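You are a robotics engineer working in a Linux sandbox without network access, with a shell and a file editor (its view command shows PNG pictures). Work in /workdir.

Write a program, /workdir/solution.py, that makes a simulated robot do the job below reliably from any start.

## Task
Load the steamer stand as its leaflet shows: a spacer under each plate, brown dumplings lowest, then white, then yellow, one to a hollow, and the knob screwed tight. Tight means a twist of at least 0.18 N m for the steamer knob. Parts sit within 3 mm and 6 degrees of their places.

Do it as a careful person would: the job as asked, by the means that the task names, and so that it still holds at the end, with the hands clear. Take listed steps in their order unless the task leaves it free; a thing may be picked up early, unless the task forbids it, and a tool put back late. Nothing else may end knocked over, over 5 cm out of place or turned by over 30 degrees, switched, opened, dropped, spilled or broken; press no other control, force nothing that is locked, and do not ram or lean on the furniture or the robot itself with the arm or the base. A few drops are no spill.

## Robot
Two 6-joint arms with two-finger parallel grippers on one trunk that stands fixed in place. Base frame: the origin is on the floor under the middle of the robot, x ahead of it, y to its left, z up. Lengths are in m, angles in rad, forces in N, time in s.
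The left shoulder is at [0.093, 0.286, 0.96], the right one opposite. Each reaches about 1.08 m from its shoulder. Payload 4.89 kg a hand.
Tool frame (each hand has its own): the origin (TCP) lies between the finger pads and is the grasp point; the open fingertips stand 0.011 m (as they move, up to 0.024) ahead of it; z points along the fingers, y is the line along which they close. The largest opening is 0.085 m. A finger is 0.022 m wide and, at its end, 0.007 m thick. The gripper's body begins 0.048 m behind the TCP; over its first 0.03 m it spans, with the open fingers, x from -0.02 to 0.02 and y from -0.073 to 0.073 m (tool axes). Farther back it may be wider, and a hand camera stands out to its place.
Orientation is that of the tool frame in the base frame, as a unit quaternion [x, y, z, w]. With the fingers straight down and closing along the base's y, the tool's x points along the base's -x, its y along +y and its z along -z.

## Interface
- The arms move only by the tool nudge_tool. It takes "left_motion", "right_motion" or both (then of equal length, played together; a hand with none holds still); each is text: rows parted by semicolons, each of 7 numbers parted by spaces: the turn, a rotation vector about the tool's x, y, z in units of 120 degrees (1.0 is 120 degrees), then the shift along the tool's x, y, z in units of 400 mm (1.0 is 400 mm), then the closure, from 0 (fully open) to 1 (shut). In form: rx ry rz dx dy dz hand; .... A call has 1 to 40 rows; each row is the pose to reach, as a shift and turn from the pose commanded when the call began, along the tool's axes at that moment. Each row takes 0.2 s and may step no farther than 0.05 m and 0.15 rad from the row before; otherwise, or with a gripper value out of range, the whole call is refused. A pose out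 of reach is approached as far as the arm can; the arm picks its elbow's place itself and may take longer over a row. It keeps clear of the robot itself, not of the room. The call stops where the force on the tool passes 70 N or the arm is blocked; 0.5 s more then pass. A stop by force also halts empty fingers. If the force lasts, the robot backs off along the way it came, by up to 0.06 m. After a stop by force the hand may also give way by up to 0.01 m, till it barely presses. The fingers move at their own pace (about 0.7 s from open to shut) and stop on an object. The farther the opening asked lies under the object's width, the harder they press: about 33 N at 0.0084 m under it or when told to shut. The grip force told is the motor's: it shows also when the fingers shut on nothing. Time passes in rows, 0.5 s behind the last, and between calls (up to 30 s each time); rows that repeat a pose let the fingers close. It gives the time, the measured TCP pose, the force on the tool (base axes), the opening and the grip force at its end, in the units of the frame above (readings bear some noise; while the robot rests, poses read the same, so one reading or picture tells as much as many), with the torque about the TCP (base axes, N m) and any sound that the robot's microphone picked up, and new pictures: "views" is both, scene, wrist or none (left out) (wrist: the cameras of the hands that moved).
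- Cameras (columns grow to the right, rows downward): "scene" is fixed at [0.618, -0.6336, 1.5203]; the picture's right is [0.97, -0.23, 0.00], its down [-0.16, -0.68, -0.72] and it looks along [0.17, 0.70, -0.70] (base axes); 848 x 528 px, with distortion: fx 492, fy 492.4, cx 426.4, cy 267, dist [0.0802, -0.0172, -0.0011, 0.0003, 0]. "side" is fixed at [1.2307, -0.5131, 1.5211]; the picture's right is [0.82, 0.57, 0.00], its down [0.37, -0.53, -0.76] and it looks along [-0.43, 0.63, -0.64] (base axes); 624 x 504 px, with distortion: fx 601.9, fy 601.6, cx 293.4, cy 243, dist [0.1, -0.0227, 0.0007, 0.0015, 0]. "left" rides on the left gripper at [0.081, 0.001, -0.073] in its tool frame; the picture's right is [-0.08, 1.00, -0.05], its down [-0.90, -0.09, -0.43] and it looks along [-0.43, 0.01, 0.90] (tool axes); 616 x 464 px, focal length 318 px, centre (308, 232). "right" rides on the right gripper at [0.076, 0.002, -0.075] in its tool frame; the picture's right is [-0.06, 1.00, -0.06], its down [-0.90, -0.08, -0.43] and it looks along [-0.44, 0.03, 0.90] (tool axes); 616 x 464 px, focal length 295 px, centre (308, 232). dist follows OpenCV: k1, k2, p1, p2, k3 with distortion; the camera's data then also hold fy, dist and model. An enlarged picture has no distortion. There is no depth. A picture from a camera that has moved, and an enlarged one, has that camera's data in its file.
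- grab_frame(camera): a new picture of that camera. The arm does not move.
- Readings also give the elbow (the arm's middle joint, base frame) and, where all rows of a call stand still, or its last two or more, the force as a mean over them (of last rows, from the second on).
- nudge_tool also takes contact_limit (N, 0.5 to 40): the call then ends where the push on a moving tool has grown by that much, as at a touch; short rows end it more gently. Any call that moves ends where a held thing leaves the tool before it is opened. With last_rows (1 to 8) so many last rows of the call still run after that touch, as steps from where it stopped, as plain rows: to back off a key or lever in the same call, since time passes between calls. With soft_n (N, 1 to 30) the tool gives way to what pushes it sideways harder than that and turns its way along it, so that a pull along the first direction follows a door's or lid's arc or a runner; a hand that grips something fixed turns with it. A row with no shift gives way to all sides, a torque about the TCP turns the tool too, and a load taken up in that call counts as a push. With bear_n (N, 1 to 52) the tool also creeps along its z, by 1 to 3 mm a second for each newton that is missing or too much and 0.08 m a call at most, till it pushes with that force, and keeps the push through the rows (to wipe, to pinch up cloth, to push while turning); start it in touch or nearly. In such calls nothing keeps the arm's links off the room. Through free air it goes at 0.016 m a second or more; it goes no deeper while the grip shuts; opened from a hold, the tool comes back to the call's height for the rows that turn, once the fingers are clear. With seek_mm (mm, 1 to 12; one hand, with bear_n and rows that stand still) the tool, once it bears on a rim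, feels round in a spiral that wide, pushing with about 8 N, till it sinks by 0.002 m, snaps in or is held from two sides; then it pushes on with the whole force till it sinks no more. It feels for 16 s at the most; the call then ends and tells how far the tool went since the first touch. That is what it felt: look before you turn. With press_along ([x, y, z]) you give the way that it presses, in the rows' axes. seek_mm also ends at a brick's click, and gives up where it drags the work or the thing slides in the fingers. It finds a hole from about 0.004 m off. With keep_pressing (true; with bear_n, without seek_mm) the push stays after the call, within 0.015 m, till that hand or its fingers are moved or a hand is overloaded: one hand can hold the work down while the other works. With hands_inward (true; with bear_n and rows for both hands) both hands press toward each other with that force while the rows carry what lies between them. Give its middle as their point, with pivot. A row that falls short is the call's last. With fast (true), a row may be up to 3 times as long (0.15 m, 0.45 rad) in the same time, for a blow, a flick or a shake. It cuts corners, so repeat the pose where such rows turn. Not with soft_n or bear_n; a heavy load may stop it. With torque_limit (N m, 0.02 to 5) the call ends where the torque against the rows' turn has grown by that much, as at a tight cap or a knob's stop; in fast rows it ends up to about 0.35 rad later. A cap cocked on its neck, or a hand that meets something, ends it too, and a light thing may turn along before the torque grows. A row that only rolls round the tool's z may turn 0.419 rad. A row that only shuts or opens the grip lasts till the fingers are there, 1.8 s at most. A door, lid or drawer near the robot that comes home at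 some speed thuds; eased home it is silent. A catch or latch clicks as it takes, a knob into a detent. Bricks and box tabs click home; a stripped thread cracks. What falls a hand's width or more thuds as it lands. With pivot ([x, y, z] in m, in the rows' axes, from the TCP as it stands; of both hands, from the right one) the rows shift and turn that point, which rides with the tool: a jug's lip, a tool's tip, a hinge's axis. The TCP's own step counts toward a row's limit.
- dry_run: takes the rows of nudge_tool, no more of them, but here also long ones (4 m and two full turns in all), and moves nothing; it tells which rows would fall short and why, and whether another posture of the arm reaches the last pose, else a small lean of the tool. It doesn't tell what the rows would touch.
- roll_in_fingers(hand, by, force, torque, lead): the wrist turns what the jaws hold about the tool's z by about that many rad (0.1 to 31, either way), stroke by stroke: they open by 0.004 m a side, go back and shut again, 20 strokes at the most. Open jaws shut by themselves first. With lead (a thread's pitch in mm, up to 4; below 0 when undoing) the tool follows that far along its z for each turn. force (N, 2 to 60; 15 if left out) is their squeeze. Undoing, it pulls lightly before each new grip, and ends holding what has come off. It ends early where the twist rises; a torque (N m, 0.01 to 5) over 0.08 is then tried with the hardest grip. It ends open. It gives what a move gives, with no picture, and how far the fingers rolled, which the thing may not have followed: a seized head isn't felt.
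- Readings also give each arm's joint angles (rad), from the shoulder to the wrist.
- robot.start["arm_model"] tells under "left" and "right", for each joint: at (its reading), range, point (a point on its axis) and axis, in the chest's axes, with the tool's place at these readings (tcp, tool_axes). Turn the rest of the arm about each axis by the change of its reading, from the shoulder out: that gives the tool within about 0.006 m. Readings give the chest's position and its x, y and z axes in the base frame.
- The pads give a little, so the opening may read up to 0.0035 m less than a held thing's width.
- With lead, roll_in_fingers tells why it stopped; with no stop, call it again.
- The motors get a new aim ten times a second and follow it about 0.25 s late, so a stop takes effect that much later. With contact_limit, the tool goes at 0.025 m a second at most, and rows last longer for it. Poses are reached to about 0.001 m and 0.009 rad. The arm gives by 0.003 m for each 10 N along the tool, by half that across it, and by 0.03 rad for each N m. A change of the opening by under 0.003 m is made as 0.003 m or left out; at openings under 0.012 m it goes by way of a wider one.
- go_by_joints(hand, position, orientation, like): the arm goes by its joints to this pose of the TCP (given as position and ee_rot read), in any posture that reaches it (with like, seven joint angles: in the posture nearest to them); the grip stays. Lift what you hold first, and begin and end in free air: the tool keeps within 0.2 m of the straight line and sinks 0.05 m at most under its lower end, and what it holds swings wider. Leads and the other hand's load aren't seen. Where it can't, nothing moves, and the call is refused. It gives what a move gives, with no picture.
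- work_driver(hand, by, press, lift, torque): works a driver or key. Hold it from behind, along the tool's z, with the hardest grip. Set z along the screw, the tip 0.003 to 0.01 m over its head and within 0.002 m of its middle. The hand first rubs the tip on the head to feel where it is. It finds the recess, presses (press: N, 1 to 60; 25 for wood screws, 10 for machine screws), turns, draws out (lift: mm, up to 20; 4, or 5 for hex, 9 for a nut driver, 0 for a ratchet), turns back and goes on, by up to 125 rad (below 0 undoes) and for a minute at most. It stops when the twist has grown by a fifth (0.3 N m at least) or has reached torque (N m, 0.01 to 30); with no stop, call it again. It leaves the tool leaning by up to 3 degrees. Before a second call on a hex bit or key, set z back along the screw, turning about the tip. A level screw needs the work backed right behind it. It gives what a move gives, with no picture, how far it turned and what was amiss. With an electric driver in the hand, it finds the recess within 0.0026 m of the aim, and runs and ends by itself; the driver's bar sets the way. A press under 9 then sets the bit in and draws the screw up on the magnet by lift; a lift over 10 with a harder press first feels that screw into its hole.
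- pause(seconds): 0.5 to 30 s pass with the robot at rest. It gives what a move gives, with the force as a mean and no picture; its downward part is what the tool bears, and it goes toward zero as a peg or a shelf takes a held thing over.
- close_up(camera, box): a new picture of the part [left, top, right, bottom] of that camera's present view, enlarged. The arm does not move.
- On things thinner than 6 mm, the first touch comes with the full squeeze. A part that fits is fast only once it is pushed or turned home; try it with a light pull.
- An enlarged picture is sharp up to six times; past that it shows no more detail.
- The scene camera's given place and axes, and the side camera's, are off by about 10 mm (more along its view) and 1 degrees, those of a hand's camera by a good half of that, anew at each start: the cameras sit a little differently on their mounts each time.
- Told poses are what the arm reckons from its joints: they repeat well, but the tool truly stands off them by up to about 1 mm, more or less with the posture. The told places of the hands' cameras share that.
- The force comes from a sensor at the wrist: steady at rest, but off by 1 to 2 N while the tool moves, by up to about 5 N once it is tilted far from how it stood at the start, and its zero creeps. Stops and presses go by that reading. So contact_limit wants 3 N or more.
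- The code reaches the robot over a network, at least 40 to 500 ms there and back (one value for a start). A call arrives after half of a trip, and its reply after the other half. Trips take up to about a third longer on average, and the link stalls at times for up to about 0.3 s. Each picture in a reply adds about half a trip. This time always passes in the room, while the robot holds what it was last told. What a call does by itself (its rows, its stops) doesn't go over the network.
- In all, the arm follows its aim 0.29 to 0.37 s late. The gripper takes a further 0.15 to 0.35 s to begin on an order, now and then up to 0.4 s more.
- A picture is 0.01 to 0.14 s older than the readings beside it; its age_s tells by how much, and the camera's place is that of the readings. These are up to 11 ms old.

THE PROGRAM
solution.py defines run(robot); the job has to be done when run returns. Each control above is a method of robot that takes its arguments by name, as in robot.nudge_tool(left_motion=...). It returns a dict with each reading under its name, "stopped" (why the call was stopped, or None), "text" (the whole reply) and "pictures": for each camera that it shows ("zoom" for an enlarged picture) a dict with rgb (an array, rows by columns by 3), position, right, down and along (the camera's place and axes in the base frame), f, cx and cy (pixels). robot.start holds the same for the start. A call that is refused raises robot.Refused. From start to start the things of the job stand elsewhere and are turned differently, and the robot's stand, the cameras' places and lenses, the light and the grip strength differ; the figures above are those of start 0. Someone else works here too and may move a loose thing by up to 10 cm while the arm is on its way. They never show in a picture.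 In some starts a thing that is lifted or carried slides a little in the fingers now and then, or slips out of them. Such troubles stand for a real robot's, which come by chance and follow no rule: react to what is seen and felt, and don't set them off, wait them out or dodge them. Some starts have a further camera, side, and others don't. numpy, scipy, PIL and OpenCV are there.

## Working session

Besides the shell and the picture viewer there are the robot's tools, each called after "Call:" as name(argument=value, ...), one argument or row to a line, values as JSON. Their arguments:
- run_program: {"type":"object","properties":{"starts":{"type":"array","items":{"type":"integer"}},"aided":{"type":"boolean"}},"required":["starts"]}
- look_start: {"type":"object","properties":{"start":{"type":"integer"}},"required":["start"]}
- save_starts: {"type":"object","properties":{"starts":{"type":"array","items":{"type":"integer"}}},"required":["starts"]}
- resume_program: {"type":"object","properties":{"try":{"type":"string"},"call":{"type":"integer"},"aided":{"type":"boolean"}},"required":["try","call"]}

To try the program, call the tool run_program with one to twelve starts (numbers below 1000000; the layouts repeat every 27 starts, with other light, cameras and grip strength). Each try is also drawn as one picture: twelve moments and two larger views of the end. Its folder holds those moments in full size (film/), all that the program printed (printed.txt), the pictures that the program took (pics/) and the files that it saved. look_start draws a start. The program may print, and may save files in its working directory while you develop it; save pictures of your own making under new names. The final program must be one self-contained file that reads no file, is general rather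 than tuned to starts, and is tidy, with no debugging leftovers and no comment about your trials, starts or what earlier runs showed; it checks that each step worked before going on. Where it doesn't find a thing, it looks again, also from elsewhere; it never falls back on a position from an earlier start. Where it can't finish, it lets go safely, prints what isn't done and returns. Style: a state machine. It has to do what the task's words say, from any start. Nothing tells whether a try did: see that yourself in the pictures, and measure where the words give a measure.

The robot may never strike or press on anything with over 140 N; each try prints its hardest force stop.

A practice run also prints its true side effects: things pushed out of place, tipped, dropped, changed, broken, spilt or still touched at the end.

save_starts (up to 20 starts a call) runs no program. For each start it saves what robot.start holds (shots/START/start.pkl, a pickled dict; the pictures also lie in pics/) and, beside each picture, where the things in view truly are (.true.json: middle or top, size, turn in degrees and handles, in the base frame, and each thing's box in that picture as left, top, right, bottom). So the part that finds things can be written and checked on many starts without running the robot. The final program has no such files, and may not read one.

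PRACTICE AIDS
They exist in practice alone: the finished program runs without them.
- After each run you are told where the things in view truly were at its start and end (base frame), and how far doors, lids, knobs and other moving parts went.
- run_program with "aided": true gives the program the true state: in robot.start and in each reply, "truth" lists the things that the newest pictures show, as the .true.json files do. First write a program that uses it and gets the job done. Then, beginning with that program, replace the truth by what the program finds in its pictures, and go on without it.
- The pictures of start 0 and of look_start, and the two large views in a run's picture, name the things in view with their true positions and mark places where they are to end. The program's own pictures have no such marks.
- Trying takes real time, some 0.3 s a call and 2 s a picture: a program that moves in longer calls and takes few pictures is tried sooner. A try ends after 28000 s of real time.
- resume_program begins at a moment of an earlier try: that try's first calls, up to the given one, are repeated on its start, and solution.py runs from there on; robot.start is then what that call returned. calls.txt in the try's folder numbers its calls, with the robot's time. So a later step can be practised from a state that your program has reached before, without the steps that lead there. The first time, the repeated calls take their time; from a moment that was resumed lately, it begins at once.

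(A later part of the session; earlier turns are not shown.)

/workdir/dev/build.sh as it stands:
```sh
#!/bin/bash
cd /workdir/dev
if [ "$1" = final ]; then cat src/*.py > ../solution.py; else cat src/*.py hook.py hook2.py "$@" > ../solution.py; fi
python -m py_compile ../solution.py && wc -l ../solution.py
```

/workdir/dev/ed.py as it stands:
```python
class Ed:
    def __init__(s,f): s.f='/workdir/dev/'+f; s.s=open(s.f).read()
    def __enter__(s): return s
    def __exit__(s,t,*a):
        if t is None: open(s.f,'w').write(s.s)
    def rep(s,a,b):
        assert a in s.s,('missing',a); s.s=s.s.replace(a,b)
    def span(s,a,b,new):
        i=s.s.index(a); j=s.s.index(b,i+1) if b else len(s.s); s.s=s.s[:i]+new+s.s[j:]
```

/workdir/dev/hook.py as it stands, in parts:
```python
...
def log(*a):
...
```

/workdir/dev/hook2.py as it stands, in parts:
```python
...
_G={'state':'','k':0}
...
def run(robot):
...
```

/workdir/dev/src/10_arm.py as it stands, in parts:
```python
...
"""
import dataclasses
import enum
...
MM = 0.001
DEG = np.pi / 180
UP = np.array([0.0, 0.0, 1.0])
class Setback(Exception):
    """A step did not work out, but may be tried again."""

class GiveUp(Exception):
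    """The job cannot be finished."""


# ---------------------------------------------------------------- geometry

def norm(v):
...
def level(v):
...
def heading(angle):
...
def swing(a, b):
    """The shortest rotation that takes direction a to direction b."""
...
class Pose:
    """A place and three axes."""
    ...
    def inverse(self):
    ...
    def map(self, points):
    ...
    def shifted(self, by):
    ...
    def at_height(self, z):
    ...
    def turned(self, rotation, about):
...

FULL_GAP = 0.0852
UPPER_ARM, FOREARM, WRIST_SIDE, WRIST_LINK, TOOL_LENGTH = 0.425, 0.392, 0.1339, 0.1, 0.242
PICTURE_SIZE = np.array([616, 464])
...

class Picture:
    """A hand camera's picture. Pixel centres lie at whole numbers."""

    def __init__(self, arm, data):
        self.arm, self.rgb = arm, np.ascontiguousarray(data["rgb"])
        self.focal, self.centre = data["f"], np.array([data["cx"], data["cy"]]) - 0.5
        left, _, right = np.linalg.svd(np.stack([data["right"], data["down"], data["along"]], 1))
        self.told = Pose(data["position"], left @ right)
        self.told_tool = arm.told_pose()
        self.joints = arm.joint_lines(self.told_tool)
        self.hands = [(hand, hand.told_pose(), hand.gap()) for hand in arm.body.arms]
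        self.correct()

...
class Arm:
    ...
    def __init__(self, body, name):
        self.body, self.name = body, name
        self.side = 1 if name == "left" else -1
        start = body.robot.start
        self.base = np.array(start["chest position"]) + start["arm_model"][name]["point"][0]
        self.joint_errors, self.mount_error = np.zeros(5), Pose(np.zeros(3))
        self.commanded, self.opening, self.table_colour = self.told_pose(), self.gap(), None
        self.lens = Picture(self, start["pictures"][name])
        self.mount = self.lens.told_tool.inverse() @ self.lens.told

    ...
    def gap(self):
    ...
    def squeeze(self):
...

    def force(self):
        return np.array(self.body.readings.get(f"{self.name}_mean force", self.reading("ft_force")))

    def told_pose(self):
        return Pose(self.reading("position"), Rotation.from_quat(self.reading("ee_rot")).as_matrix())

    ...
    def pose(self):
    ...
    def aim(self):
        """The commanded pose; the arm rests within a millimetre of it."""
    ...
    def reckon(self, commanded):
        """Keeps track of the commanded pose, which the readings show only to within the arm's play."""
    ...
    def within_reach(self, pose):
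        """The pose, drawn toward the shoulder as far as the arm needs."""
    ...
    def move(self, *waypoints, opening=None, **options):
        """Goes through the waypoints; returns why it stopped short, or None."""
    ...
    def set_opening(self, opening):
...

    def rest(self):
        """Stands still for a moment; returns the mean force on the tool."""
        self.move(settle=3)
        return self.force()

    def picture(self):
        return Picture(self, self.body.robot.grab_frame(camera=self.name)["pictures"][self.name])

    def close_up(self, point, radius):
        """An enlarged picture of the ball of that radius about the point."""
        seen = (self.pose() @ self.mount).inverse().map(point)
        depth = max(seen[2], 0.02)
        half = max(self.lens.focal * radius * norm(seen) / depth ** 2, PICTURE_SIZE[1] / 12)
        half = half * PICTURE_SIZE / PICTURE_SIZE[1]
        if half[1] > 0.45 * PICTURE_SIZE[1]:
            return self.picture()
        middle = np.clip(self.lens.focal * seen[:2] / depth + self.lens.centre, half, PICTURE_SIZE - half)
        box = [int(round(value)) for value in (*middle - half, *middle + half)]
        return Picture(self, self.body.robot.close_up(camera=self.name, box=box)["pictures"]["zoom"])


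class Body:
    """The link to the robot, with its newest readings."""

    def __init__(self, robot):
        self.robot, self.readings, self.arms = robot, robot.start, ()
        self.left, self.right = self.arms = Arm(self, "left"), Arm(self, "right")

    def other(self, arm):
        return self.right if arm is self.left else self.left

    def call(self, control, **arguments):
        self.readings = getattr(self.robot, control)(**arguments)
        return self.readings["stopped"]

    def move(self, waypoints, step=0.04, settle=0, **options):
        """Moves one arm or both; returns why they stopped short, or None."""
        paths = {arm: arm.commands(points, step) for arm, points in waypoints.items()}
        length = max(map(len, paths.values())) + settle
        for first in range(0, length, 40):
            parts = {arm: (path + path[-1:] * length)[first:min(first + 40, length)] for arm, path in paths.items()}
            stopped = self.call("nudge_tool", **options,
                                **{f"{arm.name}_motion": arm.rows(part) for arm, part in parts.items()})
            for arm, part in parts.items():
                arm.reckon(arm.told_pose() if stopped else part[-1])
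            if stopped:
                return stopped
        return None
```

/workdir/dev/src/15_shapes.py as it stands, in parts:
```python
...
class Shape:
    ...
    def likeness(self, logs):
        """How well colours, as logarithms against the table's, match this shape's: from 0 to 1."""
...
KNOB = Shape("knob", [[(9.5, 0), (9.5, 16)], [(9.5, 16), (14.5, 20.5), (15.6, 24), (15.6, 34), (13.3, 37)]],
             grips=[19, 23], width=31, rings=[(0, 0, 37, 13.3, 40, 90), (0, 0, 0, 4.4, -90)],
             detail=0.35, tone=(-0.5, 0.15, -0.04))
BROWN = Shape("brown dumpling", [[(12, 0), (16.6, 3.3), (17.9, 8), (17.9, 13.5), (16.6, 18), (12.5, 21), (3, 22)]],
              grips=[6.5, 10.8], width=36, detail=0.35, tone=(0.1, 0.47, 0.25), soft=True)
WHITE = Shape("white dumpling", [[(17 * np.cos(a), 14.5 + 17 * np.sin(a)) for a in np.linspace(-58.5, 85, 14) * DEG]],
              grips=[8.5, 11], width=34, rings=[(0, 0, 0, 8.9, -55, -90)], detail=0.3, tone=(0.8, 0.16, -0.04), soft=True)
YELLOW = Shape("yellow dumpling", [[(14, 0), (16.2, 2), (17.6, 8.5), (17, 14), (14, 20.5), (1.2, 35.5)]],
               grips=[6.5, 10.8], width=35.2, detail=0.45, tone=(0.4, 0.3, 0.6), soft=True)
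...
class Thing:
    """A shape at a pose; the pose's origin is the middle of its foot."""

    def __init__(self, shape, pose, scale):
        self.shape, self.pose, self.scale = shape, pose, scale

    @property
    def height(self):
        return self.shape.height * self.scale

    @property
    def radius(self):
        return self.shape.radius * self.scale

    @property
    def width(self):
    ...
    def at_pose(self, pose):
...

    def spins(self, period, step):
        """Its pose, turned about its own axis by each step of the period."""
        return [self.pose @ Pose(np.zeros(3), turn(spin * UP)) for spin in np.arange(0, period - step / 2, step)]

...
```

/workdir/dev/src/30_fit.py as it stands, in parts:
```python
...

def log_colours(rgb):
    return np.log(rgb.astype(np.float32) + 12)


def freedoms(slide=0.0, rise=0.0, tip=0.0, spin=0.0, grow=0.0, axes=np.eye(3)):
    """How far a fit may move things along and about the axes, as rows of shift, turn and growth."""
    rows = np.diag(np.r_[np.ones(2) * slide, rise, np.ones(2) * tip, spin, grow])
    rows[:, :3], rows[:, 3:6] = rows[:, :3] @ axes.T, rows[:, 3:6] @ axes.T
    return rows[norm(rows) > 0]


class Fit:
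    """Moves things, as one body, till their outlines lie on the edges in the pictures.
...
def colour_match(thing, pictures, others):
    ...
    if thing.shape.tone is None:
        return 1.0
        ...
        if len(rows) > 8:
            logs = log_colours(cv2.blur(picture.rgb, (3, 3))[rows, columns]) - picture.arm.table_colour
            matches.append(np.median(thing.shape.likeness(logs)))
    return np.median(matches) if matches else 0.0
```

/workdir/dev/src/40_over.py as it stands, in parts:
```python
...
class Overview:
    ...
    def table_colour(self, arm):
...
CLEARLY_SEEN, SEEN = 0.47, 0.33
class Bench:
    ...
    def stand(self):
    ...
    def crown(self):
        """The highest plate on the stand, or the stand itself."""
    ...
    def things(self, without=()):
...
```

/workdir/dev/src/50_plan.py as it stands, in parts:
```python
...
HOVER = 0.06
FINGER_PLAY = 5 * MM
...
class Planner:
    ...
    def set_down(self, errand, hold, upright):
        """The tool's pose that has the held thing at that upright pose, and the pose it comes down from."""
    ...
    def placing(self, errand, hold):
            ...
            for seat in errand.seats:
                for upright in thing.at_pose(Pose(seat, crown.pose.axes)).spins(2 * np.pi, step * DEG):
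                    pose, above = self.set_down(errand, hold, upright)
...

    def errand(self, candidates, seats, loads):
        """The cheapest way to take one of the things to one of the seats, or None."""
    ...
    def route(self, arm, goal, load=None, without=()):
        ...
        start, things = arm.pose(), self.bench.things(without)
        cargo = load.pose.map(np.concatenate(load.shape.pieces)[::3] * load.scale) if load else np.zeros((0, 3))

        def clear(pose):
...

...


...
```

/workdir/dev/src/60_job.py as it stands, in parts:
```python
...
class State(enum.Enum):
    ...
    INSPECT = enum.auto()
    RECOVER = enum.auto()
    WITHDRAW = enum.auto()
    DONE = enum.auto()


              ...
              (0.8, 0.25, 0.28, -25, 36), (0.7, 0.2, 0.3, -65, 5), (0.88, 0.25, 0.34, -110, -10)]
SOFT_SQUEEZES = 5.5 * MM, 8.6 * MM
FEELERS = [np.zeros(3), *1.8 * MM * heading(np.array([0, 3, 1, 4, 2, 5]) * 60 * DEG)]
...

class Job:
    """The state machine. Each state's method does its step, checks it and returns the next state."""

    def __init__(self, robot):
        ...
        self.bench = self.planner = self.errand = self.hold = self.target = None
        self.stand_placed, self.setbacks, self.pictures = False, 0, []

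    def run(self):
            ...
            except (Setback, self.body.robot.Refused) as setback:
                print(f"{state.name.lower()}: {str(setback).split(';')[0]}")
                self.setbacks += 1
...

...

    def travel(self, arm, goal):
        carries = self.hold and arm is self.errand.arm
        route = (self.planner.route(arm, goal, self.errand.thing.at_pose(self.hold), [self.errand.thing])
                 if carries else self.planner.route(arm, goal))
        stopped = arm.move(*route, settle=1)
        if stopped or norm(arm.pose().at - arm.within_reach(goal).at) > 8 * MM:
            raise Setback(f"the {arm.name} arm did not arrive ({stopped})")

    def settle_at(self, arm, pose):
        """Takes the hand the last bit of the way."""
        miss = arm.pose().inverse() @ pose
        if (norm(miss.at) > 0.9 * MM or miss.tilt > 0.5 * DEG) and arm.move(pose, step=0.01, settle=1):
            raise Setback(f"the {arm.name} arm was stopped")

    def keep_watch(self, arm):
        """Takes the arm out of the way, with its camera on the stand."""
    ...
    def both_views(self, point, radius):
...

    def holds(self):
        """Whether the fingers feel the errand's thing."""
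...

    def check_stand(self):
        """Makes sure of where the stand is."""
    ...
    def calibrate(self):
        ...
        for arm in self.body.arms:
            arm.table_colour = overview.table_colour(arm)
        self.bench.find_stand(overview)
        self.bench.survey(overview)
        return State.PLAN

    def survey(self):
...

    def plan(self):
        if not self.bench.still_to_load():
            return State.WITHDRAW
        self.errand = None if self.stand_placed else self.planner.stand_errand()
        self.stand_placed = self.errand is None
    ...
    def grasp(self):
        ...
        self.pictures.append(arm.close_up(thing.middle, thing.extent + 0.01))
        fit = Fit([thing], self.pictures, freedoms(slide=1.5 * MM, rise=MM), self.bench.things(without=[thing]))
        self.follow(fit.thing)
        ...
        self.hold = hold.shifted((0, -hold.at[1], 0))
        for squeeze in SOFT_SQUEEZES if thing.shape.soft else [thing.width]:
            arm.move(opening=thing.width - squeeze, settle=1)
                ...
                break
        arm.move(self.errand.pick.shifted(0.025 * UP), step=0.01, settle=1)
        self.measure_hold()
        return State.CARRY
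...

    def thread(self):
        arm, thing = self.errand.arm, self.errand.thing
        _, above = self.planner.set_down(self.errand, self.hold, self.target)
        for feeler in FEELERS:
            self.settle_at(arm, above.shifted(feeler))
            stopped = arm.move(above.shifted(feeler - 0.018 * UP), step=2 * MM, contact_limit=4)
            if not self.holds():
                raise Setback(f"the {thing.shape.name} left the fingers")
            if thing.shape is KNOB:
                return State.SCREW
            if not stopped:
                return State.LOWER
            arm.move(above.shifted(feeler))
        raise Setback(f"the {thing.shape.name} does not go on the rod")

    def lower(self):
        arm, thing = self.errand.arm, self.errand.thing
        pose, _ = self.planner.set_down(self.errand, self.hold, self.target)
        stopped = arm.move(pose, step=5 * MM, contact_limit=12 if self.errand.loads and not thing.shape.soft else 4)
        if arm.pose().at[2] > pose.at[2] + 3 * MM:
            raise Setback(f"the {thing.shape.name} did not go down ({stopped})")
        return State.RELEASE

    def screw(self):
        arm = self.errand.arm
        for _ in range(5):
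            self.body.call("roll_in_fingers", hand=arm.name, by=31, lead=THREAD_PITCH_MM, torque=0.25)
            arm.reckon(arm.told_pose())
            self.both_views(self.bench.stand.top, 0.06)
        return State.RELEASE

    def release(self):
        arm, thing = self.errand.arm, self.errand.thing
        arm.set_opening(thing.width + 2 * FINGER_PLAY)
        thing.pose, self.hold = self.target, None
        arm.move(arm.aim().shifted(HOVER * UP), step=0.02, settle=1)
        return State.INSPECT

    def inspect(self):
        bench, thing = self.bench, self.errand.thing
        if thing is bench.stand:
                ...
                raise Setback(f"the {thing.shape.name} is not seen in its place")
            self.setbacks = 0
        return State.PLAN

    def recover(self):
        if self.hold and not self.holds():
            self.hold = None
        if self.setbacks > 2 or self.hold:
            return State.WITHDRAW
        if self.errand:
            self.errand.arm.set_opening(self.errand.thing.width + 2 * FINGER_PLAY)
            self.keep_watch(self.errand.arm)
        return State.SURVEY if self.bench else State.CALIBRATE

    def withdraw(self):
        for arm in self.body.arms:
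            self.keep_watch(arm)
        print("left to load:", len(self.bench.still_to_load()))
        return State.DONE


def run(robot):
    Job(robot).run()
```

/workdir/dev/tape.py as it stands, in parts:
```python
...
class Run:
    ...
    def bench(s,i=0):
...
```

```bash
cd /workdir/dev; cat > /tmp/e.py <<'E'
from ed import Ed
with Ed('src/10_arm.py') as e:
    e.span('class GiveUp(Exception):','# ---------------------------------------------------------------- geometry','')
    e.rep('''    def __init__(self, arm, data):
        self.arm, self.rgb = arm, np.ascontiguousarray(data["rgb"])
''','''    def __init__(self, arm, data, cast=0.0):
        self.arm, self.rgb, self.cast = arm, np.ascontiguousarray(data["rgb"]), cast
''')
    e.rep('''        self.commanded, self.opening, self.table_colour = self.told_pose(), self.gap(), None
''','''        self.commanded, self.opening = self.told_pose(), self.gap()
        self.table_colour = self.close_up_cast = np.zeros(3)
''')
    e.span('''    def force(self):''','''    def told_pose''','')
    e.span('''    def rest(self):''','''    def picture(self):''','''    def pinch(self, width):
        """Closes gently to that width: the jaws come to a rest, and then make the least step that they can."""
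        self.set_opening(width + JAW_STEP)
        rested = self.gap()
        for share in (0.53, 0.6, 0.67, 0.77, 0.87, 1):
            self.set_opening(width + (1 - share) * JAW_STEP)
            if self.gap() < rested - 0.4 * JAW_STEP:
                break

    def seek_down(self):
        """Bears down lightly and feels for a way on."""
        self.move(settle=2, bear_n=8, seek_mm=5, press_along=list(-self.commanded.axes[2]))
        self.reckon(self.told_pose())

    def roll(self, **options):
        """Turns what the jaws hold, and lets go; returns why it ended early, or an empty text."""
        stopped = self.body.call("roll_in_fingers", hand=self.name, **options)
        self.reckon(self.told_pose())
        self.opening = self.gap()
        return stopped or ""

''')
    e.span('''        box = [int(round(value))''','''

class Body''','''        return self.enlarged([int(round(value)) for value in (*middle - half, *middle + half)])

    def enlarged(self, box):
        reply = self.body.robot.close_up(camera=self.name, box=box)
        return Picture(self, reply["pictures"]["zoom"], self.close_up_cast)

    def learn_close_up_cast(self):
        """Sees how the colours of enlarged pictures differ from those of plain ones."""
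        left, top, right, bottom = box = [int(value) for value in (*PICTURE_SIZE // 8, *PICTURE_SIZE * 7 // 8)]
        plain = self.picture().rgb[top:bottom, left:right]
        enlarged = cv2.resize(self.enlarged(box).rgb, plain.shape[1::-1], interpolation=cv2.INTER_AREA)
        self.close_up_cast = np.mean(log_colours(enlarged) - log_colours(plain), (0, 1))
''')
    e.rep('FULL_GAP = 0.0852\n','FULL_GAP, JAW_STEP = 0.0852, 3 * MM\n')
    e.rep('''class Picture:''','''def log_colours(rgb):
    return np.log(rgb.astype(np.float32) + 12)


class Picture:''')
with Ed('src/30_fit.py') as e:
    e.span('def log_colours','def freedoms','')
    e.rep('''[rows, columns]) - picture.arm.table_colour
            matches.append(np.median(thing.shape.likeness(logs)))''','''[rows, columns]) - picture.cast
            matches.append(np.median(thing.shape.likeness(logs - picture.arm.table_colour)))''')
with Ed('src/50_plan.py') as e:
    e.rep('''                for upright in thing.at_pose(Pose(seat, crown.pose.axes)).spins(2 * np.pi, step * DEG):''',
          '''                for upright in thing.at_pose(Pose(seat, crown.pose.righted().axes)).spins(2 * np.pi, step * DEG):''')
    e.rep('''        cargo = load.pose.map(np.concatenate(load.shape.pieces)[::3] * load.scale) if load else np.zeros((0, 3))
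''','''        cargo = load.hull() if load else np.zeros((0, 3))
''')
with Ed('src/10_arm.py') as e:
    e.rep('''    @property
    def axis(self):''','''    def righted(self):
        return self.turned(swing(self.axis, UP), self.at)

    @property
    def axis(self):''')
with Ed('src/15_shapes.py') as e:
    e.rep('''    def spins(self''','''    def hull(self):
        """Points round it, down to the level of its foot."""
        points = np.concatenate(self.shape.pieces)[::4] * self.scale
        return self.pose.map(np.r_[points, level(points)])

    def spins(self''')
with Ed('src/60_job.py') as e:
    e.span('SOFT_SQUEEZES =','\n\nclass Job','''SQUEEZES = {BROWN: 2.2 * MM, WHITE: 3.2 * MM, YELLOW: 2.2 * MM}
FEELERS = [np.zeros(3), *2 * MM * heading(np.array([0, 120, 240]) * DEG)]
THREAD_PITCH_MM, KNOB_TORQUE_NM = 1.25, 0.3
MOST_SETBACKS_A_STEP = 3
''')
    e.rep('''    RECOVER = enum.auto()
''','''    RECOVER = enum.auto()
    PUT_BACK = enum.auto()
''')
    e.rep('''        self.stand_placed, self.setbacks, self.pictures = False, 0, []
''','''        self.stand_placed, self.setbacks, self.progress, self.pictures = False, 0, 0, []
''')
    e.span('''    def travel(self''','''    def settle_at''','''    def travel(self, arm, goal):
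        """Takes the hand to the goal by a clear route. A held thing is looked at when it seems to be gone."""
        carries = self.hold and arm is self.errand.arm
        for _ in range(4):
            route = (self.planner.route(arm, goal, self.errand.thing.at_pose(self.hold), [self.errand.thing])
                     if carries else self.planner.route(arm, goal))
            stopped = arm.move(*route, settle=1)
            if not (carries and stopped and "left the tool" in stopped):
                break
            self.measure_hold()
        if stopped or norm(arm.pose().at - arm.within_reach(goal).at) > 8 * MM:
            raise Setback(f"the {arm.name} arm did not arrive")

''')
    e.span('''    def holds(self)''','''    def check_stand''','''    def feels_hold(self):
        """Whether the fingers feel the errand's thing. A light hold shows in some readings only."""
        arm = self.errand.arm
        for _ in range(4):
            if arm.squeeze() > 0.35:
                return arm.gap() > 4 * MM
            arm.move()
        return False

    def measure_hold(self):
        """Sees how the thing sits in the fingers."""
        arm, thing, others = self.errand.arm, self.errand.thing, self.bench.things(without=[self.errand.thing])
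        felt, tool = self.feels_hold(), arm.pose()
        thing.pose, pads = tool @ self.hold, np.roll(tool.axes, 1, 1)
        pictures = self.both_views(thing.middle, thing.extent + 12 * MM)
        fit = Fit([thing], pictures, freedoms(0.8 * MM, 0.8 * MM, 0.3 * DEG, 0.5 * DEG, axes=pads), others)
        slid = Fit([thing], pictures, freedoms(7 * MM, 0.8 * MM, 0.3 * DEG, 8 * DEG, axes=pads), others)
        if slid.quality > fit.quality + 0.08:
            fit = slid
        if not felt and not (thing.shape.soft and fit.quality > 0.5):
            self.hold = None
            raise Setback(f"the {thing.shape.name} is not in the fingers")
        if fit.quality < SEEN:
            raise Setback(f"the {thing.shape.name} is not seen in the fingers")
        if fit is slid or not thing.shape.soft:
            thing.pose, self.hold = fit.thing.pose, tool.inverse() @ fit.thing.pose

    def let_go(self):
        arm = self.errand.arm
        arm.set_opening(max(self.errand.thing.width, arm.gap()) + 2 * FINGER_PLAY if self.hold else arm.opening)
        self.hold = None
        arm.move(arm.aim().shifted(HOVER * UP), step=0.02, settle=1)

''')
    e.rep('''            arm.table_colour = overview.table_colour(arm)
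''','''            arm.table_colour = overview.table_colour(arm)
            arm.learn_close_up_cast()
''')
    e.rep('''    def plan(self):
''','''    def plan(self):
        if len(self.bench.stack) > self.progress:
            self.progress, self.setbacks = len(self.bench.stack), 0
''')
    e.rep('''freedoms(slide=1.5 * MM, rise=MM), self''','''freedoms(slide=1.5 * MM), self''')
    e.span('''        for squeeze in SOFT_SQUEEZES''','''        arm.move(self.errand.pick.shifted(0.025''','''        if thing.shape.soft:
            arm.pinch(thing.width - SQUEEZES[thing.shape])
        else:
            arm.move(opening=0, settle=1)
''')
    e.rep('''        arm.move(self.errand.pick.shifted(0.025 * UP), step=0.01, settle=1)
''','''        for _ in range(3):
            if not arm.move(self.errand.pick.shifted(0.025 * UP), step=7 * MM, settle=1):
                break
''')
    e.span('''    def thread(self):''','''    def inspect(self):''','''    def thread(self):
        arm, thing = self.errand.arm, self.errand.thing
        _, above = self.planner.set_down(self.errand, self.hold, self.target)
        for feeler in FEELERS:
            arm.move(above.shifted(feeler), above.shifted(feeler - 5 * MM * UP), step=2 * MM, contact_limit=6)
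            arm.seek_down()
            if not self.feels_hold():
                self.hold = None
                raise Setback(f"the {thing.shape.name} left the fingers")
            if (arm.pose() @ self.hold).at[2] < self.bench.stand.top[2] - 5 * MM:
                return State.SCREW if thing.shape is KNOB else State.LOWER
            arm.move(arm.aim().at_height(above.at[2]), step=5 * MM)
        raise Setback(f"the {thing.shape.name} does not go on the rod")

    def lower(self):
        arm, thing = self.errand.arm, self.errand.thing
        height = self.planner.set_down(self.errand, self.hold, self.target)[0].at[2]
        on_rod = self.errand.loads and not thing.shape.soft
        for _ in range(3):
            if arm.pose().at[2] > height:
                arm.move(arm.aim().at_height(height), step=5 * MM, contact_limit=12 if on_rod else 4)
            if arm.pose().at[2] < height + 3 * MM:
                return State.RELEASE
            if on_rod:
                arm.seek_down()
            elif "left the tool" not in (self.body.readings["stopped"] or ""):
                break
        raise Setback(f"the {thing.shape.name} does not go down to its place")

    def screw(self):
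        arm, stops = self.errand.arm, 0
        self.hold = None
        for _ in range(7):
            stops += "torque asked for" in arm.roll(by=31, lead=THREAD_PITCH_MM, torque=KNOB_TORQUE_NM)
            if stops > 1 and abs(self.body.readings["fingers rolled"]) < 0.5:
                return State.RELEASE
        raise Setback("the knob does not come tight")

    def release(self):
        self.let_go()
        self.errand.thing.pose = self.target
        return State.INSPECT

''')
    e.rep('''            self.setbacks = 0
        return State.PLAN
''','''        return State.PLAN
''')
    e.span('''    def recover(self):''','''    def withdraw''','''    def recover(self):
        if self.hold:
            return State.PUT_BACK
        if self.errand:
            self.errand.arm.set_opening(self.errand.thing.width + 2 * FINGER_PLAY)
            arm, self.errand = self.errand.arm, None
            self.keep_watch(arm)
        if self.setbacks > MOST_SETBACKS_A_STEP:
            return State.WITHDRAW
        return State.SURVEY if self.bench else State.CALIBRATE

    def put_back(self):
        arm, pick = self.errand.arm, self.errand.pick
        with contextlib.suppress(Setback):
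            self.travel(arm, pick.shifted(HOVER / 2 * UP))
        if self.hold:
            arm.move(arm.aim().at_height(pick.at[2]), step=5 * MM, contact_limit=4)
        self.let_go()
        return State.RECOVER

''')
    e.rep('''{str(setback).split(';')[0]}''','{setback}')
with Ed('src/10_arm.py') as e:
    e.rep('import dataclasses','import contextlib\nimport dataclasses')
E
PYTHONPATH=. python /tmp/e.py && ./build.sh; df -h /workdir | tail -1; du -sh ../runs
```

```text
1678 ../solution.py
/dev/vda        252G  3.2G   78G   4% /
1.6G	../runs
```

Call:
run_program(
  starts=[1,2,4,7,8,9,15,24],
  aided=true,
)

```text
start 1: the program crashed; ended at 79 s after 47 calls; force stops 0; side effects: ds stand is still touched; picture: runs/021_start1/film.png
truly, at the start (base frame, m): steamer stand middle [0.964, 0.037, 0.844], turned -7.0 degrees; spacer tube middle [0.595, -0.229, 0.755], turned 95.0 degrees; steamer plate middle [0.743, 0.146, 0.758], turned -50.0 degrees; jaggery dumpling middle [0.742, -0.163, 0.758], turned -100.0 degrees; jaggery dumpling middle [0.855, -0.25, 0.758], turned 99.0 degrees; jaggery dumpling middle [0.739, -0.288, 0.758], turned 77.0 degrees; jaggery dumpling middle [0.716, -0.349, 0.758], turned -77.0 degrees; spacer tube middle [0.618, -0.061, 0.755], turned 126.0 degrees; steamer plate middle [0.759, 0.33, 0.758], turned -50.0 degrees; rice dumpling middle [0.811, -0.186, 0.763], turned -98.0 degrees; rice dumpling middle [0.862, -0.197, 0.763], turned -76.0 degrees; rice dumpling middle [0.842, -0.309, 0.763], turned 158.0 degrees; rice dumpling middle [0.785, -0.38, 0.763], turned -127.0 degrees; spacer tube middle [0.704, -0.027, 0.755], turned -171.0 degrees; steamer plate middle [1.015, 0.297, 0.758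], turned 61.0 degrees; saffron dumpling middle [0.8, -0.254, 0.765], turned -109.0 degrees
truly, at the end (base frame, m): steamer stand middle [0.964, 0.038, 0.869], turned -7.0 degrees; spacer tube middle [0.595, -0.229, 0.755], turned 95.0 degrees; steamer plate middle [0.743, 0.146, 0.758], turned -50.0 degrees; jaggery dumpling middle [0.742, -0.163, 0.758], turned -100.0 degrees; jaggery dumpling middle [0.855, -0.25, 0.758], turned 99.0 degrees; jaggery dumpling middle [0.739, -0.288, 0.758], turned 77.0 degrees; jaggery dumpling middle [0.716, -0.349, 0.758], turned -77.0 degrees; spacer tube middle [0.618, -0.061, 0.755], turned 126.0 degrees; steamer plate middle [0.759, 0.33, 0.758], turned -50.0 degrees; rice dumpling middle [0.811, -0.186, 0.763], turned -98.0 degrees; rice dumpling middle [0.862, -0.197, 0.763], turned -76.0 degrees; rice dumpling middle [0.842, -0.309, 0.763], turned 158.0 degrees; rice dumpling middle [0.785, -0.38, 0.763], turned -127.0 degrees; spacer tube middle [0.704, -0.027, 0.755], turned -171.0 degrees; steamer plate middle [1.015, 0.297, 0.758], turned 61.0 degrees; saffron dumpling middle [0.8, -0.254, 0.765], turned -109.0 degrees
Traceback (most recent call last):
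  File "solution.py", line 1678, in run
    _G['tap']=Tap(robot); _G['fits']=open('fits.pkl','wb'); Job(_G['tap']).run()
                                                            ~~~~~~~~~~~~~~~~~~^^
  File "solution.py", line 1339, in run
    state = getattr(self, state.name.lower())()
  File "solution.py", line 1672, in g
    if name in('grasp','carry','lower'): log('   gap %.1f squeeze %.1f force %s att %s'%(e.arm.gap()*1e3,e.arm.squeeze(),e.arm.force(),np.round(attitude_angles(e.arm.pose().axes)/DEG,1)))
                                                                                                                         ^^^^^^^^^^^
AttributeError: 'Arm' object has no attribute 'force'

start 2: the program crashed; ended at 147 s after 86 calls; force stops 0; side effects: ds stand is still touched; picture: runs/021_start2/film.png
truly, at the start (base frame, m): steamer stand middle [0.848, 0.023, 0.828], turned 90.0 degrees; spacer tube middle [0.913, -0.114, 0.745], turned -155.0 degrees; steamer plate middle [0.681, 0.131, 0.748], turned 175.0 degrees; jaggery dumpling middle [0.765, -0.184, 0.748], turned 115.0 degrees; jaggery dumpling middle [0.879, -0.186, 0.748], turned -33.0 degrees; jaggery dumpling middle [0.751, -0.378, 0.748], turned 113.0 degrees; jaggery dumpling middle [0.823, -0.213, 0.748], turned 80.0 degrees; spacer tube middle [0.66, -0.388, 0.745], turned -146.0 degrees; steamer plate middle [0.719, 0.38, 0.748], turned -69.0 degrees; rice dumpling middle [0.763, -0.325, 0.753], turned 14.0 degrees; rice dumpling middle [0.821, -0.264, 0.753], turned 158.0 degrees; rice dumpling middle [0.828, -0.311, 0.753], turned -8.0 degrees; rice dumpling middle [0.817, -0.386, 0.753], turned -128.0 degrees; spacer tube middle [0.958, -0.304, 0.745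], turned 123.0 degrees; steamer plate middle [0.879, 0.269, 0.748], turned -51.0 degrees; saffron dumpling middle [0.778, -0.243, 0.755], turned 175.0 degrees
truly, at the end (base frame, m): steamer stand middle [0.908, 0.048, 0.853], turned 89.0 degrees; spacer tube middle [0.913, -0.114, 0.745], turned -155.0 degrees; steamer plate middle [0.681, 0.131, 0.748], turned 175.0 degrees; jaggery dumpling middle [0.765, -0.184, 0.748], turned 115.0 degrees; jaggery dumpling middle [0.879, -0.186, 0.748], turned -33.0 degrees; jaggery dumpling middle [0.751, -0.378, 0.748], turned 113.0 degrees; jaggery dumpling middle [0.823, -0.213, 0.748], turned 80.0 degrees; spacer tube middle [0.66, -0.388, 0.745], turned -146.0 degrees; steamer plate middle [0.719, 0.38, 0.748], turned -69.0 degrees; rice dumpling middle [0.763, -0.325, 0.753], turned 14.0 degrees; rice dumpling middle [0.821, -0.264, 0.753], turned 158.0 degrees; rice dumpling middle [0.828, -0.311, 0.753], turned -8.0 degrees; rice dumpling middle [0.817, -0.386, 0.753], turned -128.0 degrees; spacer tube middle [0.958, -0.304, 0.745], turned 123.0 degrees; steamer plate middle [0.879, 0.269, 0.748], turned -51.0 degrees; saffron dumpling middle [0.778, -0.243, 0.755], turned 175.0 degrees
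approach: the stand is not where it was
Traceback (most recent call last):
  File "solution.py", line 1678, in run
    _G['tap']=Tap(robot); _G['fits']=open('fits.pkl','wb'); Job(_G['tap']).run()
                                                            ~~~~~~~~~~~~~~~~~~^^
  File "solution.py", line 1339, in run
    state = getattr(self, state.name.lower())()
  File "solution.py", line 1672, in g
    if name in('grasp','carry','lower'): log('   gap %.1f squeeze %.1f force %s att %s'%(e.arm.gap()*1e3,e.arm.squeeze(),e.arm.force(),np.round(attitude_angles(e.arm.pose().axes)/DEG,1)))
                                                                                                                         ^^^^^^^^^^^
AttributeError: 'Arm' object has no attribute 'force'

start 4: the program crashed; ended at 75 s after 47 calls; force stops 0; side effects: ds stand is still touched; picture: runs/021_start4/film.png
truly, at the start (base frame, m): steamer stand middle [0.794, 0.045, 0.836], turned -5.0 degrees; spacer tube middle [0.887, -0.045, 0.759], turned -166.0 degrees; steamer plate middle [0.805, 0.275, 0.762], turned 61.0 degrees; jaggery dumpling middle [0.76, -0.13, 0.762], turned -172.0 degrees; jaggery dumpling middle [0.812, -0.135, 0.762], turned -1.0 degrees; jaggery dumpling middle [0.781, -0.308, 0.762], turned 101.0 degrees; jaggery dumpling middle [0.876, -0.107, 0.762], turned 166.0 degrees; spacer tube middle [0.667, -0.024, 0.759], turned -100.0 degrees; steamer plate middle [0.804, 0.521, 0.762], turned -52.0 degrees; rice dumpling middle [0.748, -0.173, 0.766], turned -145.0 degrees; rice dumpling middle [0.819, -0.201, 0.767], turned 64.0 degrees; rice dumpling middle [0.753, -0.269, 0.766], turned -161.0 degrees; rice dumpling middle [0.883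, -0.221, 0.767], turned 173.0 degrees; spacer tube middle [0.664, -0.075, 0.759], turned 96.0 degrees; steamer plate middle [1.028, 0.296, 0.762], turned -16.0 degrees; saffron dumpling middle [0.807, -0.265, 0.769], turned -122.0 degrees
truly, at the end (base frame, m): steamer stand middle [0.794, 0.046, 0.861], turned -6.0 degrees; spacer tube middle [0.887, -0.045, 0.759], turned -166.0 degrees; steamer plate middle [0.805, 0.275, 0.762], turned 61.0 degrees; jaggery dumpling middle [0.76, -0.13, 0.762], turned -172.0 degrees; jaggery dumpling middle [0.812, -0.135, 0.762], turned -1.0 degrees; jaggery dumpling middle [0.781, -0.308, 0.762], turned 101.0 degrees; jaggery dumpling middle [0.876, -0.107, 0.762], turned 166.0 degrees; spacer tube middle [0.667, -0.024, 0.759], turned -100.0 degrees; steamer plate middle [0.804, 0.521, 0.762], turned -52.0 degrees; rice dumpling middle [0.748, -0.173, 0.766], turned -145.0 degrees; rice dumpling middle [0.819, -0.201, 0.767], turned 64.0 degrees; rice dumpling middle [0.753, -0.269, 0.766], turned -161.0 degrees; rice dumpling middle [0.883, -0.221, 0.767], turned 173.0 degrees; spacer tube middle [0.664, -0.075, 0.759], turned 96.0 degrees; steamer plate middle [1.028, 0.296, 0.762], turned -16.0 degrees; saffron dumpling middle [0.807, -0.265, 0.769], turned -122.0 degrees
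Traceback (most recent call last):
  File "solution.py", line 1678, in run
    _G['tap']=Tap(robot); _G['fits']=open('fits.pkl','wb'); Job(_G['tap']).run()
                                                            ~~~~~~~~~~~~~~~~~~^^
  File "solution.py", line 1339, in run
    state = getattr(self, state.name.lower())()
  File "solution.py", line 1672, in g
    if name in('grasp','carry','lower'): log('   gap %.1f squeeze %.1f force %s att %s'%(e.arm.gap()*1e3,e.arm.squeeze(),e.arm.force(),np.round(attitude_angles(e.arm.pose().axes)/DEG,1)))
                                                                                                                         ^^^^^^^^^^^
AttributeError: 'Arm' object has no attribute 'force'

start 7: the program crashed; ended at 90 s after 47 calls; force stops 0; side effects: ds stand is still touched; picture: runs/021_start7/film.png
truly, at the start (base frame, m): steamer stand middle [0.961, 0.091, 0.831], turned -47.0 degrees; spacer tube middle [0.611, -0.089, 0.751], turned 47.0 degrees; steamer plate middle [0.744, 0.241, 0.754], turned -40.0 degrees; jaggery dumpling middle [0.878, -0.236, 0.754], turned -32.0 degrees; jaggery dumpling middle [0.754, -0.144, 0.754], turned 70.0 degrees; jaggery dumpling middle [0.832, -0.199, 0.754], turned -62.0 degrees; jaggery dumpling middle [0.741, -0.255, 0.754], turned -141.0 degrees; spacer tube middle [0.829, 0.073, 0.751], turned 173.0 degrees; steamer plate middle [0.723, 0.454, 0.754], turned -59.0 degrees; rice dumpling middle [0.877, -0.104, 0.758], turned 63.0 degrees; rice dumpling middle [0.808, -0.146, 0.758], turned -125.0 degrees; rice dumpling middle [0.832, -0.076, 0.758], turned 24.0 degrees; rice dumpling middle [0.87, -0.293, 0.758], turned -9.0 degrees; spacer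 tube middle [0.626, -0.186, 0.751], turned 95.0 degrees; steamer plate middle [0.915, 0.365, 0.754], turned -65.0 degrees; saffron dumpling middle [0.773, -0.07, 0.761], turned 37.0 degrees
truly, at the end (base frame, m): steamer stand middle [0.961, 0.09, 0.855], turned -47.0 degrees; spacer tube middle [0.611, -0.089, 0.751], turned 47.0 degrees; steamer plate middle [0.744, 0.241, 0.754], turned -40.0 degrees; jaggery dumpling middle [0.878, -0.236, 0.754], turned -32.0 degrees; jaggery dumpling middle [0.754, -0.144, 0.754], turned 70.0 degrees; jaggery dumpling middle [0.832, -0.199, 0.754], turned -62.0 degrees; jaggery dumpling middle [0.741, -0.255, 0.754], turned -141.0 degrees; spacer tube middle [0.829, 0.073, 0.751], turned 173.0 degrees; steamer plate middle [0.723, 0.454, 0.754], turned -59.0 degrees; rice dumpling middle [0.877, -0.104, 0.758], turned 63.0 degrees; rice dumpling middle [0.808, -0.146, 0.758], turned -125.0 degrees; rice dumpling middle [0.832, -0.076, 0.758], turned 24.0 degrees; rice dumpling middle [0.87, -0.293, 0.758], turned -9.0 degrees; spacer tube middle [0.626, -0.186, 0.751], turned 95.0 degrees; steamer plate middle [0.915, 0.365, 0.754], turned -65.0 degrees; saffron dumpling middle [0.773, -0.07, 0.761], turned 37.0 degrees
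Traceback (most recent call last):
  File "solution.py", line 1678, in run
    _G['tap']=Tap(robot); _G['fits']=open('fits.pkl','wb'); Job(_G['tap']).run()
                                                            ~~~~~~~~~~~~~~~~~~^^
  File "solution.py", line 1339, in run
    state = getattr(self, state.name.lower())()
  File "solution.py", line 1672, in g
    if name in('grasp','carry','lower'): log('   gap %.1f squeeze %.1f force %s att %s'%(e.arm.gap()*1e3,e.arm.squeeze(),e.arm.force(),np.round(attitude_angles(e.arm.pose().axes)/DEG,1)))
                                                                                                                         ^^^^^^^^^^^
AttributeError: 'Arm' object has no attribute 'force'

start 8: the program crashed; ended at 90 s after 47 calls; force stops 0; side effects: ds stand is still touched; picture: runs/021_start8/film.png
truly, at the start (base frame, m): steamer stand middle [0.941, 0.045, 0.846], turned 121.0 degrees; spacer tube middle [0.682, -0.377, 0.761], turned 119.0 degrees; steamer plate middle [0.715, 0.032, 0.764], turned -141.0 degrees; jaggery dumpling middle [0.928, -0.132, 0.763], turned 69.0 degrees; jaggery dumpling middle [0.827, -0.24, 0.763], turned -157.0 degrees; jaggery dumpling middle [0.849, -0.287, 0.763], turned -163.0 degrees; jaggery dumpling middle [0.877, -0.328, 0.763], turned -90.0 degrees; spacer tube middle [0.7, -0.222, 0.761], turned 17.0 degrees; steamer plate middle [0.694, 0.351, 0.764], turned -42.0 degrees; rice dumpling middle [0.875, -0.157, 0.768], turned -92.0 degrees; rice dumpling middle [0.88, -0.233, 0.768], turned -33.0 degrees; rice dumpling middle [0.927, -0.274, 0.768], turned -61.0 degrees; rice dumpling middle [0.949, -0.329, 0.768], turned 31.0 degrees; spacer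 tube middle [0.833, -0.419, 0.761], turned 151.0 degrees; steamer plate middle [0.874, 0.298, 0.764], turned -61.0 degrees; saffron dumpling middle [0.802, -0.173, 0.771], turned -77.0 degrees
truly, at the end (base frame, m): steamer stand middle [0.941, 0.045, 0.87], turned 121.0 degrees; spacer tube middle [0.682, -0.377, 0.761], turned 119.0 degrees; steamer plate middle [0.715, 0.032, 0.764], turned -141.0 degrees; jaggery dumpling middle [0.928, -0.132, 0.763], turned 69.0 degrees; jaggery dumpling middle [0.827, -0.24, 0.763], turned -157.0 degrees; jaggery dumpling middle [0.849, -0.287, 0.763], turned -163.0 degrees; jaggery dumpling middle [0.877, -0.328, 0.763], turned -90.0 degrees; spacer tube middle [0.7, -0.222, 0.761], turned 17.0 degrees; steamer plate middle [0.694, 0.351, 0.764], turned -42.0 degrees; rice dumpling middle [0.875, -0.157, 0.768], turned -92.0 degrees; rice dumpling middle [0.88, -0.233, 0.768], turned -33.0 degrees; rice dumpling middle [0.927, -0.274, 0.768], turned -61.0 degrees; rice dumpling middle [0.949, -0.329, 0.768], turned 31.0 degrees; spacer tube middle [0.833, -0.419, 0.761], turned 151.0 degrees; steamer plate middle [0.874, 0.298, 0.764], turned -61.0 degrees; saffron dumpling middle [0.802, -0.173, 0.771], turned -77.0 degrees
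Traceback (most recent call last):
  File "solution.py", line 1678, in run
    _G['tap']=Tap(robot); _G['fits']=open('fits.pkl','wb'); Job(_G['tap']).run()
                                                            ~~~~~~~~~~~~~~~~~~^^
  File "solution.py", line 1339, in run
    state = getattr(self, state.name.lower())()
  File "solution.py", line 1672, in g
    if name in('grasp','carry','lower'): log('   gap %.1f squeeze %.1f force %s att %s'%(e.arm.gap()*1e3,e.arm.squeeze(),e.arm.force(),np.round(attitude_angles(e.arm.pose().axes)/DEG,1)))
                                                                                                                         ^^^^^^^^^^^
AttributeError: 'Arm' object has no attribute 'force'

start 9: the program crashed; ended at 74 s after 47 calls; force stops 0; side effects: ds stand is still touched; picture: runs/021_start9/film.png
truly, at the start (base frame, m): steamer stand middle [0.937, -0.051, 0.83], turned 17.0 degrees; spacer tube middle [0.827, -0.132, 0.747], turned -1.0 degrees; steamer plate middle [0.741, 0.097, 0.75], turned -39.0 degrees; jaggery dumpling middle [0.873, -0.459, 0.75], turned -129.0 degrees; jaggery dumpling middle [0.88, -0.354, 0.75], turned -12.0 degrees; jaggery dumpling middle [0.889, -0.402, 0.75], turned -170.0 degrees; jaggery dumpling middle [0.854, -0.303, 0.75], turned 19.0 degrees; spacer tube middle [0.723, -0.386, 0.747], turned -112.0 degrees; steamer plate middle [0.718, 0.3, 0.75], turned -53.0 degrees; rice dumpling middle [0.932, -0.274, 0.755], turned -14.0 degrees; rice dumpling middle [0.82, -0.359, 0.755], turned 2.0 degrees; rice dumpling middle [0.828, -0.419, 0.755], turned -9.0 degrees; rice dumpling middle [0.797, -0.314, 0.755], turned 1.0 degrees; spacer tube middle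 [0.683, -0.111, 0.747], turned 12.0 degrees; steamer plate middle [0.922, 0.188, 0.75], turned -48.0 degrees; saffron dumpling middle [0.809, -0.477, 0.757], turned 89.0 degrees
truly, at the end (base frame, m): steamer stand middle [0.937, -0.051, 0.855], turned 17.0 degrees; spacer tube middle [0.827, -0.132, 0.747], turned -1.0 degrees; steamer plate middle [0.741, 0.097, 0.75], turned -39.0 degrees; jaggery dumpling middle [0.873, -0.459, 0.75], turned -129.0 degrees; jaggery dumpling middle [0.88, -0.354, 0.75], turned -12.0 degrees; jaggery dumpling middle [0.889, -0.402, 0.75], turned -170.0 degrees; jaggery dumpling middle [0.854, -0.303, 0.75], turned 19.0 degrees; spacer tube middle [0.723, -0.386, 0.747], turned -112.0 degrees; steamer plate middle [0.718, 0.3, 0.75], turned -53.0 degrees; rice dumpling middle [0.932, -0.274, 0.755], turned -14.0 degrees; rice dumpling middle [0.82, -0.359, 0.755], turned 2.0 degrees; rice dumpling middle [0.828, -0.419, 0.755], turned -9.0 degrees; rice dumpling middle [0.797, -0.314, 0.755], turned 1.0 degrees; spacer tube middle [0.683, -0.111, 0.747], turned 12.0 degrees; steamer plate middle [0.922, 0.188, 0.75], turned -48.0 degrees; saffron dumpling middle [0.809, -0.477, 0.757], turned 89.0 degrees
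Traceback (most recent call last):
  File "solution.py", line 1678, in run
    _G['tap']=Tap(robot); _G['fits']=open('fits.pkl','wb'); Job(_G['tap']).run()
                                                            ~~~~~~~~~~~~~~~~~~^^
  File "solution.py", line 1339, in run
    state = getattr(self, state.name.lower())()
  File "solution.py", line 1672, in g
    if name in('grasp','carry','lower'): log('   gap %.1f squeeze %.1f force %s att %s'%(e.arm.gap()*1e3,e.arm.squeeze(),e.arm.force(),np.round(attitude_angles(e.arm.pose().axes)/DEG,1)))
                                                                                                                         ^^^^^^^^^^^
AttributeError: 'Arm' object has no attribute 'force'

start 15: the program crashed; ended at 74 s after 47 calls; force stops 0; side effects: ds stand is still touched; picture: runs/021_start15/film.png
truly, at the start (base frame, m): steamer stand middle [0.934, 0.034, 0.842], turned 108.0 degrees; spacer tube middle [0.644, -0.183, 0.76], turned -10.0 degrees; steamer plate middle [0.741, 0.174, 0.763], turned -31.0 degrees; jaggery dumpling middle [0.779, -0.21, 0.763], turned -62.0 degrees; jaggery dumpling middle [0.871, -0.368, 0.763], turned 148.0 degrees; jaggery dumpling middle [0.852, -0.187, 0.763], turned 93.0 degrees; jaggery dumpling middle [0.805, -0.307, 0.763], turned 9.0 degrees; spacer tube middle [0.887, -0.081, 0.76], turned 153.0 degrees; steamer plate middle [0.718, 0.354, 0.763], turned -43.0 degrees; rice dumpling middle [0.922, -0.141, 0.768], turned -36.0 degrees; rice dumpling middle [0.856, -0.25, 0.768], turned -28.0 degrees; rice dumpling middle [0.785, -0.26, 0.768], turned -24.0 degrees; rice dumpling middle [0.803, -0.353, 0.768], turned -105.0 degrees; spacer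 tube middle [1.092, -0.262, 0.76], turned -27.0 degrees; steamer plate middle [0.878, 0.275, 0.763], turned -28.0 degrees; saffron dumpling middle [0.864, -0.307, 0.77], turned -19.0 degrees
truly, at the end (base frame, m): steamer stand middle [0.934, 0.034, 0.866], turned 107.0 degrees; spacer tube middle [0.644, -0.183, 0.76], turned -10.0 degrees; steamer plate middle [0.741, 0.174, 0.763], turned -31.0 degrees; jaggery dumpling middle [0.779, -0.21, 0.763], turned -62.0 degrees; jaggery dumpling middle [0.871, -0.368, 0.763], turned 148.0 degrees; jaggery dumpling middle [0.852, -0.187, 0.763], turned 93.0 degrees; jaggery dumpling middle [0.805, -0.307, 0.763], turned 9.0 degrees; spacer tube middle [0.887, -0.081, 0.76], turned 153.0 degrees; steamer plate middle [0.718, 0.354, 0.763], turned -43.0 degrees; rice dumpling middle [0.922, -0.141, 0.768], turned -36.0 degrees; rice dumpling middle [0.856, -0.25, 0.768], turned -28.0 degrees; rice dumpling middle [0.785, -0.26, 0.768], turned -24.0 degrees; rice dumpling middle [0.803, -0.353, 0.768], turned -105.0 degrees; spacer tube middle [1.092, -0.262, 0.76], turned -27.0 degrees; steamer plate middle [0.878, 0.275, 0.763], turned -28.0 degrees; saffron dumpling middle [0.864, -0.307, 0.77], turned -19.0 degrees
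Traceback (most recent call last):
  File "solution.py", line 1678, in run
    _G['tap']=Tap(robot); _G['fits']=open('fits.pkl','wb'); Job(_G['tap']).run()
                                                            ~~~~~~~~~~~~~~~~~~^^
  File "solution.py", line 1339, in run
    state = getattr(self, state.name.lower())()
  File "solution.py", line 1672, in g
    if name in('grasp','carry','lower'): log('   gap %.1f squeeze %.1f force %s att %s'%(e.arm.gap()*1e3,e.arm.squeeze(),e.arm.force(),np.round(attitude_angles(e.arm.pose().axes)/DEG,1)))
                                                                                                                         ^^^^^^^^^^^
AttributeError: 'Arm' object has no attribute 'force'

start 24: the program crashed; ended at 73 s after 47 calls; force stops 0; side effects: ds stand is still touched; picture: runs/021_start24/film.png
truly, at the start (base frame, m): steamer stand middle [0.857, -0.073, 0.829], turned 170.0 degrees; spacer tube middle [0.741, -0.046, 0.747], turned 175.0 degrees; steamer plate middle [0.699, 0.138, 0.75], turned -59.0 degrees; jaggery dumpling middle [0.883, -0.397, 0.75], turned -36.0 degrees; jaggery dumpling middle [0.858, -0.26, 0.75], turned -1.0 degrees; jaggery dumpling middle [0.912, -0.254, 0.75], turned 52.0 degrees; jaggery dumpling middle [0.922, -0.2, 0.75], turned -113.0 degrees; spacer tube middle [0.695, -0.246, 0.747], turned 77.0 degrees; steamer plate middle [0.699, 0.404, 0.75], turned 5.0 degrees; rice dumpling middle [0.977, -0.245, 0.754], turned 95.0 degrees; rice dumpling middle [0.987, -0.397, 0.754], turned 17.0 degrees; rice dumpling middle [0.937, -0.304, 0.754], turned -98.0 degrees; rice dumpling middle [0.936, -0.367, 0.754], turned 79.0 degrees; spacer tube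 middle [1.01, -0.456, 0.747], turned 158.0 degrees; steamer plate middle [0.957, 0.241, 0.75], turned 144.0 degrees; saffron dumpling middle [0.979, -0.176, 0.757], turned 138.0 degrees
truly, at the end (base frame, m): steamer stand middle [0.858, -0.073, 0.853], turned 170.0 degrees; spacer tube middle [0.741, -0.046, 0.747], turned 175.0 degrees; steamer plate middle [0.699, 0.138, 0.75], turned -59.0 degrees; jaggery dumpling middle [0.883, -0.397, 0.75], turned -36.0 degrees; jaggery dumpling middle [0.858, -0.26, 0.75], turned -1.0 degrees; jaggery dumpling middle [0.912, -0.254, 0.75], turned 52.0 degrees; jaggery dumpling middle [0.922, -0.2, 0.75], turned -113.0 degrees; spacer tube middle [0.695, -0.246, 0.747], turned 77.0 degrees; steamer plate middle [0.699, 0.404, 0.75], turned 5.0 degrees; rice dumpling middle [0.977, -0.245, 0.754], turned 95.0 degrees; rice dumpling middle [0.987, -0.397, 0.754], turned 17.0 degrees; rice dumpling middle [0.937, -0.304, 0.754], turned -98.0 degrees; rice dumpling middle [0.936, -0.367, 0.754], turned 79.0 degrees; spacer tube middle [1.01, -0.456, 0.747], turned 158.0 degrees; steamer plate middle [0.957, 0.241, 0.75], turned 144.0 degrees; saffron dumpling middle [0.979, -0.176, 0.757], turned 138.0 degrees
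Traceback (most recent call last):
  File "solution.py", line 1678, in run
    _G['tap']=Tap(robot); _G['fits']=open('fits.pkl','wb'); Job(_G['tap']).run()
                                                            ~~~~~~~~~~~~~~~~~~^^
  File "solution.py", line 1339, in run
    state = getattr(self, state.name.lower())()
  File "solution.py", line 1672, in g
    if name in('grasp','carry','lower'): log('   gap %.1f squeeze %.1f force %s att %s'%(e.arm.gap()*1e3,e.arm.squeeze(),e.arm.force(),np.round(attitude_angles(e.arm.pose().axes)/DEG,1)))
                                                                                                                         ^^^^^^^^^^^
AttributeError: 'Arm' object has no attribute 'force'
```

```bash
cd /workdir/dev; rm -rf ../runs/021_* ../runs/01[3-8]_*/pics; sed -i "s/e.arm.force()/e.arm.reading('ft_force')/" hook2.py; cat > /tmp/e.py <<'E'
from ed import Ed
with Ed('hook2.py') as e:
    e.rep("_G['fits']=open('fits.pkl','wb'); Job(_G['tap']).run()","""_G['fits']=open('fits.pkl','wb')
    try: Job(_G['tap']).run()
    except Exception as e: log(_tb.format_exc()); print('CRASH',repr(e))""")
E
PYTHONPATH=. python /tmp/e.py; ./build.sh
```

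```text
1680 ../solution.py
```

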